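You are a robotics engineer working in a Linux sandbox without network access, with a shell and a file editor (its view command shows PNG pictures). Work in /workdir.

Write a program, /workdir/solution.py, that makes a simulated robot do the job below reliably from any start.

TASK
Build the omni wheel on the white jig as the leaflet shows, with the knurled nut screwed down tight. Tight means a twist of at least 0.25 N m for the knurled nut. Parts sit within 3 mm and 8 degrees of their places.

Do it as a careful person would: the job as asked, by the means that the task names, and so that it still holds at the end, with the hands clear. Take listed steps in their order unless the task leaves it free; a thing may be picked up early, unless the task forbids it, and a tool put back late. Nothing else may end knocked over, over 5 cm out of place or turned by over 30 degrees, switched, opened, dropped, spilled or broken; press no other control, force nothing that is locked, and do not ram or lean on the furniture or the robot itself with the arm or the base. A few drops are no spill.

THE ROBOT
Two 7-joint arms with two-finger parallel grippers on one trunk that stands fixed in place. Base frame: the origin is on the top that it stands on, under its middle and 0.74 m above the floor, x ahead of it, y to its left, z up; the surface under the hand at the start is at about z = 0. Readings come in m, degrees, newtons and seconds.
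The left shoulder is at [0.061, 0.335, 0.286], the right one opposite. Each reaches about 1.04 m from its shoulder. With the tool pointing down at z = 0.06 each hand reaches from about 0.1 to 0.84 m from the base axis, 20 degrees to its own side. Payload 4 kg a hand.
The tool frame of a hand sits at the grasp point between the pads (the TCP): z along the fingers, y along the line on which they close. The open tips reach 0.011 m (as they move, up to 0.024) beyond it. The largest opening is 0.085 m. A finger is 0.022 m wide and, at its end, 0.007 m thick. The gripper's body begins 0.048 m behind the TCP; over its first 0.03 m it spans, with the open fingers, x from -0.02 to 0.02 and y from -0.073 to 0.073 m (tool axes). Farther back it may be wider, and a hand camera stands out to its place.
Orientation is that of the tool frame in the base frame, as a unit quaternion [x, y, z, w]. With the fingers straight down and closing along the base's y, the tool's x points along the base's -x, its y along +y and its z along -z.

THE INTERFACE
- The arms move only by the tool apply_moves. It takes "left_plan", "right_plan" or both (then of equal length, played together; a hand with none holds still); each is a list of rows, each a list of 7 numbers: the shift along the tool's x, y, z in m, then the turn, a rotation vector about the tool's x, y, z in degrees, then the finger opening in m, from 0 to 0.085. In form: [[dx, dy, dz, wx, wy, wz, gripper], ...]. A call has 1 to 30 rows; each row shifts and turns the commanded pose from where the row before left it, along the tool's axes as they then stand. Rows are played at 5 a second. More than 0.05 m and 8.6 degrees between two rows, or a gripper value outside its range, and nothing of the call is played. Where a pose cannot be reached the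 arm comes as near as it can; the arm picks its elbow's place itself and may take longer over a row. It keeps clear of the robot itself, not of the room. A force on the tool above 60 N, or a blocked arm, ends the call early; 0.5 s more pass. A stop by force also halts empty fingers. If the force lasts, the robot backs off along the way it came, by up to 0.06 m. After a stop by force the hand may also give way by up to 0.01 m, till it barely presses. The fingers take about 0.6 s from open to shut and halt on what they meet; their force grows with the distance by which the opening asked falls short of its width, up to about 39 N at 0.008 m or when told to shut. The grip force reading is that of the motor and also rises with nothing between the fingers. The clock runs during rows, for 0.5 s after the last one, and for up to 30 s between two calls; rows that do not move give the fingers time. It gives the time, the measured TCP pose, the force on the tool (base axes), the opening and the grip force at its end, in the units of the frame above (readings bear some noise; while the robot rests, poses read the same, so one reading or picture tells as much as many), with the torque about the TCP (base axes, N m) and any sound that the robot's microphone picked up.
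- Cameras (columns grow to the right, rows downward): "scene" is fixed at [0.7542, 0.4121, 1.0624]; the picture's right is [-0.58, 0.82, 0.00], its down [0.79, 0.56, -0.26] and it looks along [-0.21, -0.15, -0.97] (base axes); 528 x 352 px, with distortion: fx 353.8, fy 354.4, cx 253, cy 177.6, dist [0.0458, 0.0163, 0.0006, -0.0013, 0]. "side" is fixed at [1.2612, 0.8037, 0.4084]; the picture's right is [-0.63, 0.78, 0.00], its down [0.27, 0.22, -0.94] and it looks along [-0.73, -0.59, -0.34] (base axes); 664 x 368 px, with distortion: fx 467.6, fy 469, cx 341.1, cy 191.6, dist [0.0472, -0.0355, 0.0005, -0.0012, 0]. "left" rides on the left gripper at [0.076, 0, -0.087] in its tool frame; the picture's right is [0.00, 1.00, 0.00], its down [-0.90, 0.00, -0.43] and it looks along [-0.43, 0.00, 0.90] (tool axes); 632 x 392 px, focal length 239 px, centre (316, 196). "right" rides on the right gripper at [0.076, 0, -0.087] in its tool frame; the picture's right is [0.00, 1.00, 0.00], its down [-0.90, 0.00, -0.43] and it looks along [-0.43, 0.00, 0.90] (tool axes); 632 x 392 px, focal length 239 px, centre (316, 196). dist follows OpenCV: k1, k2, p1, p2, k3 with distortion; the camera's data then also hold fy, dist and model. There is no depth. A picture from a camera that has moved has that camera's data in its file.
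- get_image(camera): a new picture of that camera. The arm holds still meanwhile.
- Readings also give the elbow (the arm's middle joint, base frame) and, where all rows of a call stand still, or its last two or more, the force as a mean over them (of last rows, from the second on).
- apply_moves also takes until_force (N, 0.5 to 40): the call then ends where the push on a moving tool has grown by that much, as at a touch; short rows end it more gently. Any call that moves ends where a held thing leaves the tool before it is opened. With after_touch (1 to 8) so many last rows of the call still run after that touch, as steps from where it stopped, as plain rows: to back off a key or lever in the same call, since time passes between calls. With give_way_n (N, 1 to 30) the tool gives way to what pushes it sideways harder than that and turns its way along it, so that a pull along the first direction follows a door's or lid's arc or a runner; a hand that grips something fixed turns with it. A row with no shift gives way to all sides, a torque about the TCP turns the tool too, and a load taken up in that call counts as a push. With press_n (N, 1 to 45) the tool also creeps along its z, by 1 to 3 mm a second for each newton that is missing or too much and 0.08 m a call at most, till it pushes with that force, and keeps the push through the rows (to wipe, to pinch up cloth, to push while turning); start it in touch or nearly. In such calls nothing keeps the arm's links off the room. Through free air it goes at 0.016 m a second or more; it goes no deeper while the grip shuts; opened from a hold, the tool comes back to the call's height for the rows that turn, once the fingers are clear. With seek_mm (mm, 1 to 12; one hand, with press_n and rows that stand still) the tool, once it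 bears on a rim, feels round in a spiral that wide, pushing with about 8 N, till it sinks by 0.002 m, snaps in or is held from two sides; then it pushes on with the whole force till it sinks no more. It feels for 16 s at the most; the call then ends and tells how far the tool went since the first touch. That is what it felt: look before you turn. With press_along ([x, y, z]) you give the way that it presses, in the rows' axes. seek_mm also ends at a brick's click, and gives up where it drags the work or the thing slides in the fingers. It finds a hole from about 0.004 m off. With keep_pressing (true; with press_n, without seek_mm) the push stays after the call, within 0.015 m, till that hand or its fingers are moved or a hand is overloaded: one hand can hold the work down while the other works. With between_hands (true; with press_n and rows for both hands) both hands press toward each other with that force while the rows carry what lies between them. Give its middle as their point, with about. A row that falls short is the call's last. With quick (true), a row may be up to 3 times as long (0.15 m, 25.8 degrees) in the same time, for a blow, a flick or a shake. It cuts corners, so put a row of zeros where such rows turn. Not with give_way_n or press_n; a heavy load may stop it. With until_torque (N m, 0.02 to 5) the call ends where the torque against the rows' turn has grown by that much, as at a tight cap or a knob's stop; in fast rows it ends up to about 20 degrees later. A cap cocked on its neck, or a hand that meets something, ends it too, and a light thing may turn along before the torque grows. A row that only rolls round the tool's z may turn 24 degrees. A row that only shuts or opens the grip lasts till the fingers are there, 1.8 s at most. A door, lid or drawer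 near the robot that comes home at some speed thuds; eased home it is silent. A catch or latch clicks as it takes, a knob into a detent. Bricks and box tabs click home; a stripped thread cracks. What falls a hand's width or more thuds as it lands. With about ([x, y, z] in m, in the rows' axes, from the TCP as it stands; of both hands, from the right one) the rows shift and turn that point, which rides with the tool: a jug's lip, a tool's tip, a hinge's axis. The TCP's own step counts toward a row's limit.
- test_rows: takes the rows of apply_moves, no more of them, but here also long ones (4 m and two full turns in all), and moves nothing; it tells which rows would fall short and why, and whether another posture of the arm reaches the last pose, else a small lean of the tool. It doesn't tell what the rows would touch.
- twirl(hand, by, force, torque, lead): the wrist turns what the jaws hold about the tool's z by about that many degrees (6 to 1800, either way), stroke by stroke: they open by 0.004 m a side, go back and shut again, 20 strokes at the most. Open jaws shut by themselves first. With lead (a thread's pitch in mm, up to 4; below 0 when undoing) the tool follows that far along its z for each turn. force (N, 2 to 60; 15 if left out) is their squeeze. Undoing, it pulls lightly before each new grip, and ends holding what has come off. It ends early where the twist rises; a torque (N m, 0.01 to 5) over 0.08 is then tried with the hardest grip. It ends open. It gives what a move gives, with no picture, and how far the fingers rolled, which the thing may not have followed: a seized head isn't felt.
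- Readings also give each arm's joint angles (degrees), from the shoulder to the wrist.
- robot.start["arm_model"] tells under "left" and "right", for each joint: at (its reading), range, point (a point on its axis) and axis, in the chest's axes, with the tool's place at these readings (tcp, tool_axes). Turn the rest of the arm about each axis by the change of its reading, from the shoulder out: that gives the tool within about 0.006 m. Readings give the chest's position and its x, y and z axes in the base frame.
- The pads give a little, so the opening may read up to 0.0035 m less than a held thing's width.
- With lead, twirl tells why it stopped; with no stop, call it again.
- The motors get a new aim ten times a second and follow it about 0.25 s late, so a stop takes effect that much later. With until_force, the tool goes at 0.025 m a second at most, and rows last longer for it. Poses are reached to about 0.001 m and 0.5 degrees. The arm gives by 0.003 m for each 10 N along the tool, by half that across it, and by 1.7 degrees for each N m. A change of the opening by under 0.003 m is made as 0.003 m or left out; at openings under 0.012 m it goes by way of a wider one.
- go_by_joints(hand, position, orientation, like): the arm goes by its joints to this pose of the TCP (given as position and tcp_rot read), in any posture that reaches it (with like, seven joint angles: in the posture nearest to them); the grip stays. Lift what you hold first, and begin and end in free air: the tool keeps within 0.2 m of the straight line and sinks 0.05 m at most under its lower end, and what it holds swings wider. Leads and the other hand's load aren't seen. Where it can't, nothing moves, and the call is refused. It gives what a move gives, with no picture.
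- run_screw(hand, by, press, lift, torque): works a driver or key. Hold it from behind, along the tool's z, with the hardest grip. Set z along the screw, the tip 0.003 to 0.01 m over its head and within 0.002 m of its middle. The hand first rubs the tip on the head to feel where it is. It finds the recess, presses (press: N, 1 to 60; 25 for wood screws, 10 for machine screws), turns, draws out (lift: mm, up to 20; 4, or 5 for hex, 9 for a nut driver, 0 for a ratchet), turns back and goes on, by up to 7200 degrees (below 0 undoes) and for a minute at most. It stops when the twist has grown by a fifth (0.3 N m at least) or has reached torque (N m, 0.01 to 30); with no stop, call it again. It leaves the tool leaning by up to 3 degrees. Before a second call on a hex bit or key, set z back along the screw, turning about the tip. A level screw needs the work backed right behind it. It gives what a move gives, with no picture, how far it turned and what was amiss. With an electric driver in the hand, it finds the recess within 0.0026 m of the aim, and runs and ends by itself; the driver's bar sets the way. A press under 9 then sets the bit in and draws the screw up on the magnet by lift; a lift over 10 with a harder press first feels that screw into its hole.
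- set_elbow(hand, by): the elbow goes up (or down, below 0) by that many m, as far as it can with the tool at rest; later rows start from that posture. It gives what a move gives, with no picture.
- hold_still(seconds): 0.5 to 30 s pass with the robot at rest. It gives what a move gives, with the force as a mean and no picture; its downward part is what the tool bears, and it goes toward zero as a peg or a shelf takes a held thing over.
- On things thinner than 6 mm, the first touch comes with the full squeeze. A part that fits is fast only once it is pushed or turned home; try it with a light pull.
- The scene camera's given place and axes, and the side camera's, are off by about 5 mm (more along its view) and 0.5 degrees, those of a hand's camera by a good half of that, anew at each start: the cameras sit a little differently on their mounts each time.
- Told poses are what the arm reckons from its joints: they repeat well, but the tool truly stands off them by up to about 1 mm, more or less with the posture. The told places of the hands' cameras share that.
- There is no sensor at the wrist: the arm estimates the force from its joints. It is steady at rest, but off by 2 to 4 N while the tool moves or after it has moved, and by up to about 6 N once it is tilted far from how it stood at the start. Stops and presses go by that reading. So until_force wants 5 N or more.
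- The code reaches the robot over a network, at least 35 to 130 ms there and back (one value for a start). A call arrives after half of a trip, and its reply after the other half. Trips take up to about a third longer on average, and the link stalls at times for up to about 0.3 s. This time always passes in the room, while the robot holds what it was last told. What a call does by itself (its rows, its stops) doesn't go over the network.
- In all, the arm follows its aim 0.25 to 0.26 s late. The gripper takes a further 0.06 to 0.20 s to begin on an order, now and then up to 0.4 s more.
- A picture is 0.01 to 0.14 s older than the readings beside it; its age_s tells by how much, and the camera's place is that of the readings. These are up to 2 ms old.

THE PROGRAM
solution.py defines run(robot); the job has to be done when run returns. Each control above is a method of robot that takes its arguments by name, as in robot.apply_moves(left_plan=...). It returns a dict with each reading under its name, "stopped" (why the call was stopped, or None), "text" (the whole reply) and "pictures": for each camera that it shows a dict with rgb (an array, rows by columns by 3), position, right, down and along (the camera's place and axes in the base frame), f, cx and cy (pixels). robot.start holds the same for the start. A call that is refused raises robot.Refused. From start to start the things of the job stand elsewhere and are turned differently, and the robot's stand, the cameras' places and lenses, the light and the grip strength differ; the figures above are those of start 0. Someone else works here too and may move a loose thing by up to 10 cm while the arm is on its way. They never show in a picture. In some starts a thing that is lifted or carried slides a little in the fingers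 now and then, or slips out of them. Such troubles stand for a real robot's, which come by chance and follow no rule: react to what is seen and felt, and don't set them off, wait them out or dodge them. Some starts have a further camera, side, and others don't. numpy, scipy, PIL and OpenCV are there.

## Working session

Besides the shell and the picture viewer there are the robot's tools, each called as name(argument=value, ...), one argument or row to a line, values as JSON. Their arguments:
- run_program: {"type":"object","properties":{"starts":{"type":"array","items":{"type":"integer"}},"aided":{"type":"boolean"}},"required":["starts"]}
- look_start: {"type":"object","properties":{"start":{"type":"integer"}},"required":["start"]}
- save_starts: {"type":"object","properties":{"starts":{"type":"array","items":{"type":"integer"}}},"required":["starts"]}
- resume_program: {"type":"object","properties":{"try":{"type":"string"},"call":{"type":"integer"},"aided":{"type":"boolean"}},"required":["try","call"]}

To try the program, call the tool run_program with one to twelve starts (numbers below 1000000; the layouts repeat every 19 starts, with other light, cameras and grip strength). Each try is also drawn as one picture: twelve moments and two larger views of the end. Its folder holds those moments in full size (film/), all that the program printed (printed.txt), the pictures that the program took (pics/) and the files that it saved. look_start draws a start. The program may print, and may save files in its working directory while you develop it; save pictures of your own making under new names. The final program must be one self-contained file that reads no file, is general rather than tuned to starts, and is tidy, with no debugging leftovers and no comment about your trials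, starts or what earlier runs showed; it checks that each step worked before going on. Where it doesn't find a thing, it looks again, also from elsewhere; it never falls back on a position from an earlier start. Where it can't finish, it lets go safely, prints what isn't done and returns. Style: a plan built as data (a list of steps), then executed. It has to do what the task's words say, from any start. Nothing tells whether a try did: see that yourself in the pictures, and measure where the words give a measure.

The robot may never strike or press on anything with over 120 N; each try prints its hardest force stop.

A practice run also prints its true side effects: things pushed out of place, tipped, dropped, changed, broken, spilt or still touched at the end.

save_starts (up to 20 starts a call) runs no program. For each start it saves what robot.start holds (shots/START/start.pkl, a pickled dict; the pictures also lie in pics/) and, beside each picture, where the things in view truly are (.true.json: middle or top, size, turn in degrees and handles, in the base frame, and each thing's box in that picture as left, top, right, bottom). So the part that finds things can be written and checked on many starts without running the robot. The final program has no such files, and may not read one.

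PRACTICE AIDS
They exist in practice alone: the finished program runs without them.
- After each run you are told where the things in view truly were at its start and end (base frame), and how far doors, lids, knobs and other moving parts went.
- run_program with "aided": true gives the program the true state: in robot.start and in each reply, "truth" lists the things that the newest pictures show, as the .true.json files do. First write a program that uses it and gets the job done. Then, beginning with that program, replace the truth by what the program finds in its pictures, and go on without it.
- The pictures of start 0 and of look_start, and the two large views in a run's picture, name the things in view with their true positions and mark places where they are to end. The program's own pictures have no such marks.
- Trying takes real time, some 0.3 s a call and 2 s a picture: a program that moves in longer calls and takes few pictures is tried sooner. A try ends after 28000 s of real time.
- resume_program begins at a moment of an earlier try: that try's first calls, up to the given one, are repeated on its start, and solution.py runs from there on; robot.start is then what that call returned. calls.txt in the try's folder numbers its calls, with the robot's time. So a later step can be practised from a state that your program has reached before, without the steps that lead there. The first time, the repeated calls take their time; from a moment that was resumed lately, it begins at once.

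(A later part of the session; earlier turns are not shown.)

View /workdir/t.png

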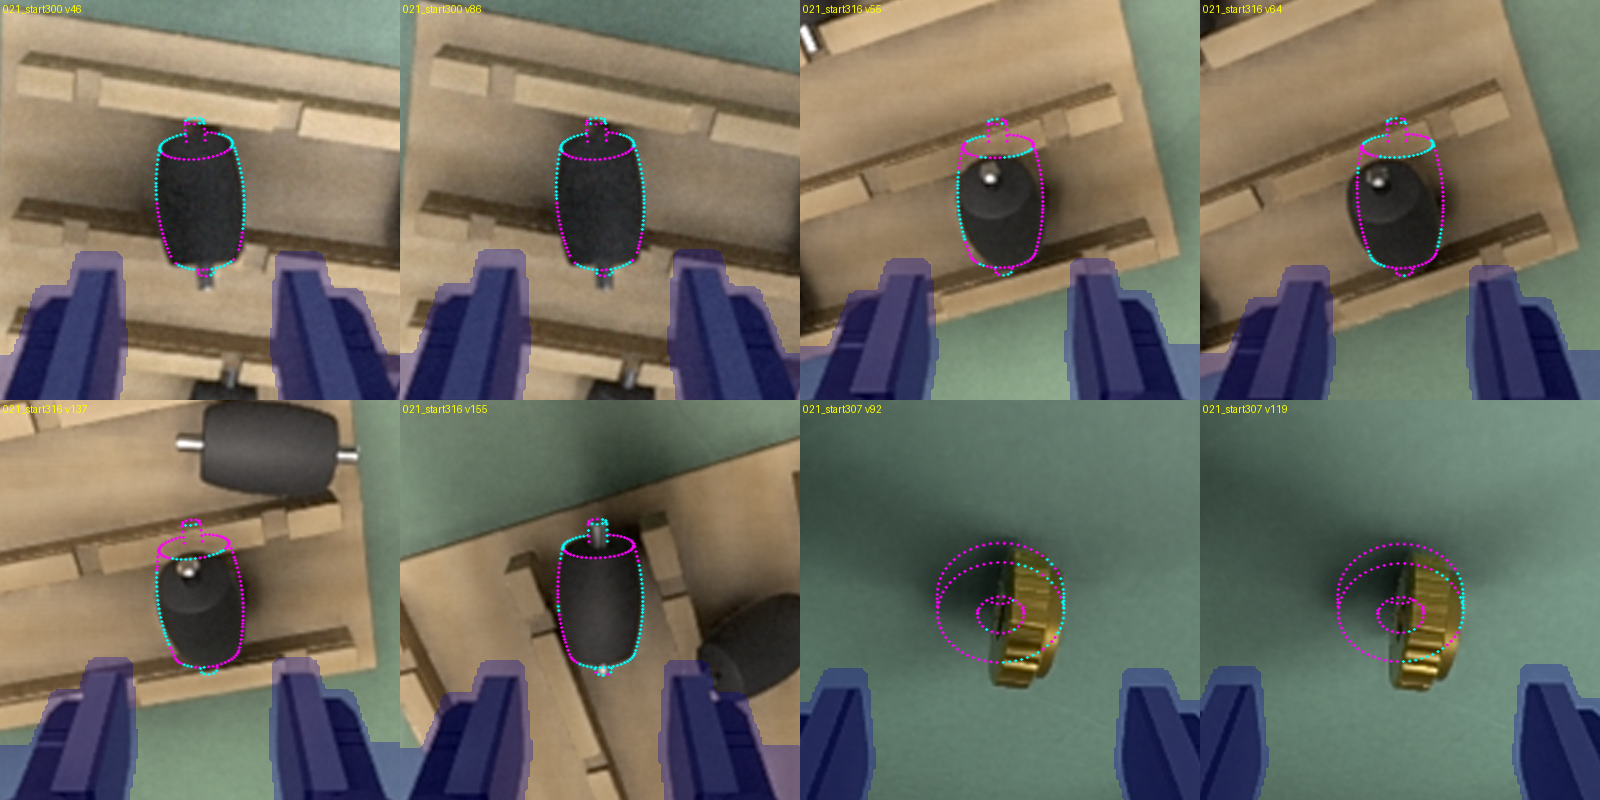

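```bash
cd /workdir; ls dev dev_bak_0500; cat dev/build.sh; wc -l dev/*.py; cat /tmp/e.py
```

```text
dev:
a_geom.py
b1_shapes.py
b2_parts.py
ba.py
ba2.py
build.sh
c1_vision.py
c2_finding.py
c6.npy
c6b.npy
c6c.npy
d1_arm.py
d2_room.py
e1_grips.py
e2_job.py
fake.py
lib.py
old
p6.pkl
t1.py
t10.py
t11.py
t12.py
t13.py
t14.py
t15.py
t16.py
t17.py
t18.py
t19.py
t2.py
t20.py
t21.py
t22.py
t23.py
t24.py
t25.py
t26.py
t27.py
t28.py
t29.py
t3.py
t30.py
t31.py
t4.py
t5.py
t6.py
t7.py
t8.py
t9.py
xed.py
z_cal.py
z_data.py
z_dev.py
z_drop.py
z_truth.py

dev_bak_0500:
a_geom.py
b1_shapes.py
b2_parts.py
ba.py
ba2.py
build.sh
c1_vision.py
c2_finding.py
c6.npy
c6b.npy
c6c.npy
d1_arm.py
d2_room.py
e1_grips.py
e2_job.py
fake.py
lib.py
old
p6.pkl
t1.py
t10.py
t11.py
t12.py
t13.py
t14.py
t15.py
t16.py
t17.py
t18.py
t19.py
t2.py
t20.py
t21.py
t22.py
t23.py
t24.py
t25.py
t26.py
t27.py
t28.py
t29.py
t3.py
t30.py
t4.py
t5.py
t6.py
t7.py
t8.py
t9.py
xed.py
z_cal.py
z_data.py
z_dev.py
z_drop.py
z_truth.py
#!/bin/sh
cd /workdir/dev; cat [a-e]*_*.py "$@" > ../solution.py; python3 -m py_compile ../solution.py
    95 dev/a_geom.py
    85 dev/b1_shapes.py
    19 dev/b2_parts.py
    59 dev/ba.py
    43 dev/ba2.py
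   202 dev/c1_vision.py
   153 dev/c2_finding.py
   125 dev/d1_arm.py
   168 dev/d2_room.py
    92 dev/e1_grips.py
   406 dev/e2_job.py
    31 dev/fake.py
    48 dev/lib.py
    12 dev/t1.py
     6 dev/t10.py
    11 dev/t11.py
    10 dev/t12.py
     9 dev/t13.py
     7 dev/t14.py
    10 dev/t15.py
    34 dev/t16.py
    31 dev/t17.py
    15 dev/t18.py
    12 dev/t19.py
     8 dev/t2.py
    14 dev/t20.py
     6 dev/t21.py
    22 dev/t22.py
     6 dev/t23.py
    30 dev/t24.py
    22 dev/t25.py
    23 dev/t26.py
    14 dev/t27.py
    35 dev/t28.py
    32 dev/t29.py
    11 dev/t3.py
    16 dev/t30.py
    16 dev/t31.py
    13 dev/t4.py
    17 dev/t5.py
    26 dev/t6.py
    26 dev/t7.py
     6 dev/t8.py
    31 dev/t9.py
     4 dev/xed.py
    18 dev/z_cal.py
    13 dev/z_data.py
    25 dev/z_dev.py
    25 dev/z_drop.py
    46 dev/z_truth.py
  2188 total
from xed import *
between('e1_grips.py','# A hold: the point','# How a part goes in','''# A grasp: the tool's pose on the part, the part's width there, how wide the fingers open to get there,
# and whether the part can be built in as it is then held. If not, it is put down and taken anew.
Grasp = namedtuple("Grasp", "tool width opening builds")
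MOST_TILT = 63
ANY_TILT = range(-45, MOST_TILT + 1, 3)


def pinches(point, way, width, depth, room, tilts, builds=True):
    """Grasps that reach so deep under a point of a part's top, with the tool's x pointing this way."""
    for tilt in tilts:
        # A tilted finger dips into the part with one corner; that corner's cut is centred on the point.
        axes, slope, sign = tool_axes(way, heading(way)[:2] * tilt), np.tan(np.radians(abs(tilt))), np.copysign(1, tilt)
        behind = depth * slope
        ahead = min(FINGER_WIDTH * np.hypot(1, slope) - behind, depth / max(slope, 1e-6))
        tips = point - UP * depth + sign * (axes[:, 0] * FINGER_WIDTH - heading(way) * (ahead - behind)) / 2
        yield Grasp(backed(pose(tips * MM, axes), tip_reach(width * MM)), width * MM, (width + room) * MM,
                    builds and tilt == 0)


def hub_grasps():
    for angle, flip in itertools.product(range(0, 360, 72), (90, -90)):
        yield from pinches(1.5 * heading(angle) + UP * 42.4, angle + flip, 28.5, 20, 20, ANY_TILT)


def plate_grasps(top, depth, most_tilt):
    """Upright fingers wedge into two pockets. Tilted ones would ride up there, so they take the neck of an arm."""
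    slight, steep = range(-most_tilt, most_tilt + 1, 3), [tilt for tilt in ANY_TILT if abs(tilt) >= 30]
    for angle, flip in itertools.product(range(0, 360, 72), (0, 180)):
        yield from pinches(10.6 * heading(angle + 36) + UP * top, angle + 36 + flip, 48.5, depth, 22, slight)
        yield from pinches(32.1 * heading(angle) + UP * top, angle + flip, 13.8, 6.3, 9, steep)


def disc_grasps(top, width, depth):
    for way in range(0, 360, 15):
        yield from pinches(UP * top, way, width, depth, 16, ANY_TILT)


def roller_grasps():
    """The fingers take the barrel, leaning round it if need be; where they can't get at it, the ends of the axle."""
    for way, tilt in itertools.product((90, -90), ANY_TILT):
        axes, depth = tool_axes(way, heading(way + 90)[:2] * tilt), 6 * MM * (1 - abs(tilt) / 75)
        yield Grasp(backed(pose(axes=axes), tip_reach(24 * MM) - depth), 24 * MM, 30.5 * MM, True)
    for way in (0, 180):
        yield from pinches(UP * 6, way, 46.4, 12, 10, ANY_TILT, builds=False)


GRASPS = {
    "hub": list(hub_grasps()),
    "middle": list(plate_grasps(25, 12, 18)),
    "cover": list(plate_grasps(8, 6.3, 9)),
    "washer": list(disc_grasps(8, 41.8, 6.3)),
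    "nut": list(disc_grasps(14.2, 37.6, 9.5)),
    "roller": list(roller_grasps()),
}


''')
sub('b2_parts.py','def tip_reach','FINGER_WIDTH = 22.0\n\n\ndef tip_reach')
sub('b2_parts.py','(11, [(face, tip)','(FINGER_WIDTH / 2, [(face, tip)')
sub('d1_arm.py','''def raised(tool, height):''','''def tilt_of(tool):
    return angle_between(tool[:3, 2], -UP)


def raised(tool, height):''')
sub('d1_arm.py','unit(tool[:2, 2]) * angle_between(tool[:3, 2], -UP)','unit(tool[:2, 2]) * tilt_of(tool)')
sub('d2_room.py','''        return carry(self.pose, np.r_[self.shape.points[::2], self.shape.body])
''','''        return carry(self.pose, np.r_[self.shape.points[::2], self.shape.body])

    def odd_lies(self):
        """How a part that has fallen may lie near its noted place: poses, each with the spread for a fit."""
        flat = level(*self.place, yaw_of(self.pose))
        if self.kind == "roller":
            return [(flat @ pose(axes=turn([tilt, 0, 0])), (3, 3, 3, 7, 0, 7)) for tilt in range(-30, 31, 15)]
        if self.kind in DISCS and self.place[2] < 0.03:
            on_rim = pose(UP * self.shape.radius, turn([90, 0, 0])) @ pose(-self.shape.middle)
            middle = carry(self.pose, self.shape.middle)
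            return [(level(*middle[:2], 0, yaw) @ on_rim, (5, 5, 0.3, 0, 0, 8)) for yaw in range(0, 360, 20)]
        return [(shifted(flat, UP * rise * MM), (4, 4, 4, 5, 5, 5)) for rise in (0, 12, 24)]
''')
sub('d2_room.py','''        self.space = np.zeros(COARSE.points.shape[:2])
''','''        self.space, self.bumps = np.zeros(COARSE.points.shape[:2]), []
''')
sub('d2_room.py','''    def obstacles(self''','''    def bumps_at(self, tool):
        """How often the fingers have met something near this pose, with the jaws standing the same way."""
        return sum(length((bump - tool)[:3, 3]) < 0.03 and abs(bump[:3, 1] @ tool[:3, 1]) > 0.7 for bump in self.bumps)

    def obstacles(self''')
between('e2_job.py','    def measure(self, view','    def measure_held','''    def measure(self, view, thing, spread, odd_lies=()):
        """Fits a thing near its known pose, else in odd lies, and notes the new pose if the picture bears it out."""
        if self.held:
            self.held.pose = view.tool @ self.in_hand
        others = self.room.around(thing)
        fits = (Fit([view], thing.shape, guess, spread, turn(UP * yaw_of(guess)), others)
                for guess, spread in [(thing.pose, spread), *odd_lies])
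        fit = next(fits)
        if fit.quality < SURE_FIT:
            fit = likeliest(fit, *fits)
        note("measure", thing.kind, fit, view)  # dev
        if fit.guess is not thing.pose: print("      ODD tilt", round(angle_between(fit.pose[:3, 2], UP)))  # dev
        if fit.quality < GOOD_FIT or not has_its_colour(view, thing.kind, fit.pose, others):
            print("      rejected")  # dev
            return False
        self.room.update(thing, fit.pose)
        return True

''')
sub('e2_job.py','fit = wide if wide.quality > close.quality + 0.06 else close','fit = likeliest(close, wide)')
sub('c1_vision.py','GOOD_FIT = 0.3','GOOD_FIT, SURE_FIT = 0.3, 0.52')
open('c1_vision.py','a').write('''def likeliest(expected, *others):
    """The fit from the expected pose, unless another one is clearly better."""
    return max([expected, *others], key=lambda fit: fit.quality + 0.06 * (fit is expected))


''')
between('e2_job.py','    def best_grasp','    def lower(','''    def best_grasp(self, thing):
        """The handiest grasp that the arm reaches and that is clear of other things, if there is one."""
        def drawbacks(grasp):
            return room.bumps_at(grasp.tool), not grasp.builds, tilt_of(grasp.tool) + arm.swing(grasp.tool) / 100

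        arm, room = self.arm, self.room
        options = [grasp._replace(tool=thing.pose @ grasp.tool) for grasp in GRASPS[thing.kind]]
        options = [grasp for grasp in options if tilt_of(grasp.tool) < MOST_TILT + 1 and arm.can_stand(grasp.tool)
                   and arm.reaches(backed(grasp.tool, 0.06)) and arm.reaches(shifted(grasp.tool, UP * 0.09))]
        obstacles = room.obstacles(thing, tray=thing.kind != "roller")
        return next((grasp for grasp in sorted(options, key=drawbacks)
                     if hand_solid(grasp.opening).gap(grasp.tool, obstacles) > 0.001), None)

    def choose(self, kind):
        """The loose part of this kind that lies nearest to the jig and can be taken."""
        for thing in sorted(self.room.loose(kind), key=lambda thing: length(thing.place - self.room.jig.place)):
            if self.best_grasp(thing):
                return thing
        raise Trouble(f"no {kind} is found that can be taken")

    def approach(self, thing):
        """Goes over a part and looks at it from close by. Returns the grasp for it."""
        arm, grasp = self.arm, self.best_grasp(thing)
        spread = (0.7, 0.7, 1.5, 0, 0, 0) if thing.base else (3, 3, 0.3, 0, 0, 4 * (thing.kind not in DISCS))
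        for _ in range(4):
            if grasp is None:
                raise Trouble(f"the {thing.kind} can't be reached")
            self.travel(backed(grasp.tool, 0.06), grasp.opening)
            if not self.measure(arm.look(), thing, spread, () if thing.base else thing.odd_lies()):
                raise Trouble(f"the {thing.kind} isn't where it was")
            before, grasp = grasp, self.best_grasp(thing)
            if grasp and grasp.width == before.width and alike(grasp.tool, before.tool, 0.008, 20):
                return grasp
        raise Trouble(f"the {thing.kind} doesn't stay put")

    def reach_for(self, thing):
        """Brings the open fingers down on both sides of a part. Returns the grasp."""
        arm, grasp = self.arm, self.approach(thing)
        arm.move(backed(grasp.tool, 0.025))
        for height in (0.008, 0.0):
            arm.move(backed(grasp.tool, height), pace=0.01, touching=True)
            say("down", height, arm, backed(grasp.tool, height))  # dev
            if carry(inverse(grasp.tool), arm.tool[:3, 3])[2] < -height - 0.0025:
                self.room.bumps.append(grasp.tool)
                raise Trouble(f"the fingers met something beside the {thing.kind}")
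        return grasp

    def take(self, thing):
        """Grips a part and lifts it. Tells whether it can be built in as it is held."""
        arm, grasp = self.arm, self.reach_for(thing)
        in_hand = inverse(arm.tool) @ thing.pose
        arm.grip(0.0)
        say("gripped", thing.kind, arm, grasp.tool, round(tilt_of(grasp.tool)), grasp.builds)  # dev
        if abs(arm.width - grasp.width) > 0.007:
            arm.grip(grasp.opening)
            self.room.bumps.append(grasp.tool)
            raise Trouble(f"the fingers didn't close on the {thing.kind}")
        if thing.kind == "roller" and grasp.builds:  # the fingers have centred it and turned it straight
            in_hand = pose(in_hand[:3, 3] * [1, 0, 1], turn([180, 0, 0]) @ turn(UP * 90))
        self.held, self.in_hand, arm.holding = thing, in_hand, arm.width
        arm.move(shifted(grasp.tool, UP * 0.015), pace=0.008, touching=True)
        arm.move(shifted(grasp.tool, UP * 0.04), pace=0.015)
        return grasp.builds

''')
sub('a_geom.py','def box(x','''def alike(a, b, distance, angle):
    """Whether two poses differ by less than this distance and this angle."""
    step = inverse(a) @ b
    return length(step[:3, 3]) < distance and length(turn_of(step[:3, :3])) < angle


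def box(x''')
sub('d1_arm.py','''            miss = inverse(self.aim) @ self.tool
            if length(miss[:3, 3]) > 5 * MM or length(turn_of(miss[:3, :3])) > 3:
''','''            if not alike(self.aim, self.tool, 5 * MM, 3):
''')
sub('e2_job.py','@ alike @ inverse(self.in_hand) for alike in WAYS','@ turned @ inverse(self.in_hand) for turned in WAYS')
between('e2_job.py','        lying, rest = arm.tool','        yield thing.home','''        lying, rest = arm.tool @ self.in_hand, -thing.shape.extent[0, 2]
        spots = list(self.room.free_spots(thing, lying[:3, 3]))
        for turned, spot in itertools.product((0, 60, -60, 120, -120, 180), spots):
            swing = bearing(spot - arm.shoulder) - bearing(lying[:3, 3] - arm.shoulder)
            seat = level(*spot[:2], rest, yaw_of(lying) + swing + turned)
            tool = seat @ inverse(self.in_hand)
            if (all(arm.reaches(pose(spot + UP * z, tool_axes(0)), 0.02) for z in (0, 0.12))
                    and arm.can_stand(tool) and solid.gap(shifted(tool, UP * 0.03), obstacles) > 0.005):
                yield seat
''')
sub('e2_job.py','''            apart = length((cloud - self.room.jig.place)[:, :2])
            if thing.kind != step.kind and (apart < np.where(cloud[:, 2] > 0.015, 0.085, 0.066)).any():
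''','''            in_the_way = length((cloud - self.room.jig.place)[:, :2]) < np.where(cloud[:, 2] > 0.015, 0.085, 0.066)
            if thing.kind != step.kind and in_the_way.any() and self.best_grasp(thing):
''')
sub('e2_job.py','''        if self.take(thing) > 0 and step.kind != "roller":
            self.put_aside()
            if self.take(thing) > 0:
                raise Trouble(f"the {step.kind} can't be taken upright")
''','''        if not self.take(thing):
            self.put_aside()
            if not self.take(thing):
                raise Trouble(f"the {step.kind} can't be held as it has to go in")
''')
sub('e2_job.py','"""Takes the step\'s part with an upright hand and lowers it onto its seat."""','"""Takes the step\'s part and lowers it onto its seat."""')
sub('e2_job.py','''        for twist in TWISTS:
            self.reach_for(nut)''','''        for twist in TWISTS:
            nut.pose = level(*nut.place)
            self.reach_for(nut)''')
sub('e2_job.py','''            idle.move(raised(idle.aim, 0.45), pose((0.376, 0.17 * idle.side, 0.45), idle.aim[:3, :3]))
''','''            up, parked = raised(idle.aim, LOOKOUT_HEIGHT), pose((0.376, 0.17 * idle.side, 0.45), idle.aim[:3, :3])
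            idle.move(*filter(idle.reaches, [up]), parked)
''')
between('e2_job.py','    def search(self)','    def look_at','''    def search(self):
        """Looks for the loose parts anew, if need be from every place. Tells whether all were found."""
        return any(self.room.survey(views, self.wanted()) for views in self.look_round())

''')
between('e2_job.py','''        if step.kind:
            if self.lies_on''','    def carry_out','''        if step.kind and self.lies_on_seat(step, self.room.thing_at(step.kind, self.seat_of(step))):
            return True
        if step.kind and not self.search():
            self.search_wheel(step)
        return False

    def search_wheel(self, step):
        """Looks whether a missing part lies askew on the wheel, near its seat."""
        if len(self.room.loose(step.kind)) < self.wanted().count(step.kind):
            thing = Thing(step.kind, self.seat_of(step))
            if any(self.measure(view, thing, (3, 3, 3, 3, 3, 5), thing.odd_lies())
                   for view in self.look_at(thing.place, ROUND_ABOUT)):
                self.room.things.append(thing)

''')
sub('e2_job.py','[(0, 0.1, 0), (90, 0.1, 0), (-90, 0.1, 0)])','ROUND_ABOUT)')
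sub('e2_job.py','LOOKOUT_HEIGHT, TRIES, ON_SEAT, PITCH = 0.31, 6,','ROUND_ABOUT = [(0, 0.1, 0), (90, 0.1, 0), (-90, 0.1, 0)]\nLOOKOUT_HEIGHT, TRIES, ON_SEAT, PITCH = 0.31, 8,')
```

```bash
cd /workdir/dev; cp ../dev_bak_0500/e1_grips.py .; grep -n "tip_reach\|gripper_blocks" *.py | head -20; cat a_geom.py b1_shapes.py b2_parts.py
```

```text
c1_vision.py:3:def tip_reach(opening):
c1_vision.py:8:def gripper_blocks(opening):
c1_vision.py:10:    face, tip = opening / 2 / MM, tip_reach(opening) / MM
c1_vision.py:48:            for block in gripper_blocks(arm.width):
d2_room.py:37:    return Solid(gripper_blocks(opening) + [camera, wrist])
e1_grips.py:37:        yaw, reach, depth = yaw_of(thing.pose) + hold.way, tip_reach(hold.width * MM), hold.depth * MM
t7.py:21:            inh=pose((0,0,tip_reach(0.0232)-0.006),turn([0,0,90]))
"""Builds the omni wheel on its jig: hub, five rollers, middle plate, five rollers, cover, washer, nut.

Every part is found in pictures, fitted with a model of its edges, gripped, measured again in the
hand over its place, lowered by feel and checked. Lengths are in m and angles in degrees, except in
the tables of shapes, which are in mm. A pose is a 4 x 4 matrix in the base frame.
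"""
import functools
import itertools
from collections import namedtuple

import cv2
import numpy as np
from scipy.optimize import least_squares
from scipy.spatial import ConvexHull
from scipy.spatial.transform import Rotation

MM = 0.001
UP = np.array([0.0, 0.0, 1.0])
WIDE = 0.085


class Trouble(Exception):
    """Something didn't go as planned; the step may be tried again."""


# ---------------------------------------------------------------- geometry

def turn(vector):
    return Rotation.from_rotvec(vector, degrees=True).as_matrix()


def turn_of(matrix):
    return Rotation.from_matrix(matrix).as_rotvec(degrees=True)


def heading(angle):
    return np.array([np.cos(np.radians(angle)), np.sin(np.radians(angle)), 0.0])


def bearing(vector):
    return float(np.degrees(np.arctan2(vector[1], vector[0])))


def wrap(angle, period=360.0):
    return (angle + period / 2) % period - period / 2


def length(vectors):
    return np.linalg.norm(vectors, axis=-1)


def unit(vectors):
    return vectors / np.maximum(length(vectors), 1e-12)[..., None]


def ramp(value, zero, one):
    return np.clip((value - zero) / (one - zero), 0.0, 1.0)


def pose(position=(0, 0, 0), axes=np.eye(3)):
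    matrix = np.eye(4)
    matrix[:3, :3], matrix[:3, 3] = axes, position
    return matrix


def level(x=0.0, y=0.0, z=0.0, yaw=0.0):
    return pose((x, y, z), turn(UP * yaw))


def shifted(matrix, shift):
    return pose(shift) @ matrix


def carry(matrix, points):
    return points @ matrix[:3, :3].T + matrix[:3, 3]


def inverse(matrix):
    return np.linalg.inv(matrix)


def yaw_of(matrix):
    return bearing(matrix[:3, 0])


def angle_between(a, b):
    return float(np.degrees(np.arccos(np.clip(a @ b, -1, 1))))


def box(x, y, z, step):
    """Points that fill the box with these three ranges."""
    ticks = [np.linspace(a, b, int(np.ceil(abs(b - a) / step)) + 1) for a, b in (x, y, z)]
    return np.stack(np.meshgrid(*ticks, indexing="ij"), -1).reshape(-1, 3)


# ---------------------------------------------------------------- shapes of the parts (mm)

def circle(radius, middle=(0, 0), corners=48):
    angles = np.arange(corners) * 2 * np.pi / corners
    return np.c_[np.cos(angles), np.sin(angles)] * radius + middle


def pentagon(apothem):
    return circle(apothem / np.cos(np.pi / 5), corners=5)


def star(half_pocket, first_pocket):
    """A plate's outline, from the line between the middle of a pocket and the middle of an arm."""
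    half = np.c_[half_pocket, np.zeros(len(half_pocket))]
    sector = np.r_[half[::-1] * [1, -1, 1], half]
    return np.concatenate([sector @ turn(UP * (first_pocket + 72 * k)).T for k in range(5)])[:, :2]


def prism(outline, bottom, top, hole=None):
    return [(bottom, outline), (top, outline)], hole


def lathe(profile, hole=None):
    corners = int(np.clip(4 * max(radius for _, radius in profile), 10, 60))
    return [(z, circle(radius, corners=corners)) for z, radius in profile], hole


class Shape:
    """A part's model, made of solids that are stacks of outlines: its edges and what lies inside it."""
    CELL, REACH, SPACING = 0.25, 70.0, 1.6

    def __init__(self, solids, axes=np.eye(3)):
        self.axes = axes
        size = int(2 * self.REACH / self.CELL)
        self.low, self.high = np.full((size, size), 1e3), np.full((size, size), -1e3)
        edges = []
        for levels, hole in solids:
            self._fill(levels, hole)
            edges += self._edges(levels)
            if hole is not None:
                edges += self._edges([(levels[0][0], hole[::-1]), (levels[-1][0], hole[::-1])])
        self.points, self.tangents, self.face_a, self.face_b = np.array(edges).transpose(1, 0, 2) @ axes.T
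        self.points *= MM
        self.sharp = (self.face_a * self.face_b).sum(1) < 0.8
        self.extent = np.array([self.points.min(0), self.points.max(0)])
        self.middle, self.radius = UP * self.extent[:, 2].mean(), length(self.points[:, :2]).max()
        grid = box(*(self.extent + [[1.5 * MM], [-1.5 * MM]]).T, step=np.ptp(self.extent, axis=0).max() / 20)
        self.body = grid[self.holds(grid)]

    def _fill(self, levels, hole):
        def area(outline):
            corners = np.round(((outline + self.REACH) / self.CELL - 0.5) * 16).astype(np.int32)
            return cv2.fillPoly(np.zeros(self.low.shape, np.uint8), [corners], 1, shift=4) > 0

        for (z0, outline0), (z1, outline1) in zip(levels, levels[1:]):
            inside = area((outline0 + outline1) / 2)
            if hole is not None:
                inside &= ~area(hole)
            self.low[inside] = np.minimum(self.low[inside], z0)
            self.high[inside] = np.maximum(self.high[inside], z1)

    def _edges(self, levels):
        """Points along the edges of a stack, each with its direction and the two faces' normals."""
        rings = np.array([np.c_[outline, np.full(len(outline), z)] for z, outline in levels])
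        onward = np.roll(rings, -1, 1)
        sides = unit(np.cross(onward[:-1] - rings[:-1], rings[1:] - rings[:-1]))
        cap = np.broadcast_to(UP, (1,) + sides.shape[1:])
        lines = [(rings, onward, np.r_[-cap, sides], np.r_[sides, cap]),
                 (rings[:-1], rings[1:], np.roll(sides, 1, 1), sides)]
        samples = []
        for group in lines:
            for start, end, face_a, face_b in zip(*(part.reshape(-1, 3) for part in group)):
                count = max(1, round(length(end - start) / self.SPACING))
                samples += [(start + (end - start) * (k + 0.5) / count, unit(end - start), face_a, face_b)
                            for k in range(count)]
        return samples

    def holds(self, points):
        """Which of these points (m, in the part's frame) lie inside the part."""
        local = points @ self.axes / MM
        cell = np.clip((local[..., :2] + self.REACH) / self.CELL, 0, len(self.low) - 1).astype(int)
        cell = cell[..., 1], cell[..., 0]
        return (self.low[cell] < local[..., 2]) & (local[..., 2] < self.high[cell])


POCKET = [(22.9, 8.85), (37.0, 17.9), (56.9, 17.9), (56.0, 24.45), (53.9, 28.7)]
SEATED_POCKET = POCKET[:2] + [(47.5, 17.9), (47.5, 24.45), (53.6, 24.45), (53.6, 17.9)] + POCKET[2:]
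BARREL = [(z, 12.05 - 2.35 * (z / 16.4) ** 2) for z in np.linspace(-16.4, 16.4, 13)]
SCREWS = [prism(circle(3.3, 36 * heading(72 * k)[:2], 12), 5.2, 6.2) for k in range(5)]

SHAPES = {
    "jig": Shape([lathe([(0, 45.9), (5.2, 45.9)]), lathe([(5.2, 22.1), (20, 22.1)]), prism(pentagon(7.4), 20, 29.5)]
                 + SCREWS),
    "hub": Shape([prism(star(SEATED_POCKET, 0), 0, 11), prism(pentagon(12.7), 11, 42.4),
                  lathe([(42.4, 5.9), (61.6, 5.9), (62.6, 5.1)])]),
    "middle": Shape([prism(star(POCKET, 0), 0, 9.5, pentagon(13.5)),
                     prism(star(SEATED_POCKET, 36), 9.5, 25, pentagon(13.5))]),
    "cover": Shape([prism(star(POCKET, 36), 0, 8, pentagon(13.5))]),
    "washer": Shape([lathe([(0, 20.9), (8, 20.9)], circle(6.6, corners=24))]),
    "nut": Shape([lathe([(0, 10), (5.5, 10), (5.5, 18.6), (14.2, 17.9)], circle(6.6, corners=24))]),
    "roller": Shape([lathe(BARREL), lathe([(-23.2, 2.5), (23.2, 2.5)])], axes=turn([90, 0, 0])),
}
```

```bash
cd /workdir/dev; cat xed.py; diff -rq . ../dev_bak_0500 | grep -v pycache
```

```text
def sub(p,old,new,cnt=1):
    p='/workdir/dev/'+p; s=open(p).read(); assert s.count(old)>=1,(p,old); open(p,'w').write(s.replace(old,new,cnt))
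def between(p,a,b,new):
    p='/workdir/dev/'+p; s=open(p).read(); i=s.index(a); j=s.index(b,i) if b else len(s); open(p,'w').write(s[:i]+new+s[j:])
Only in .: t31.py
```

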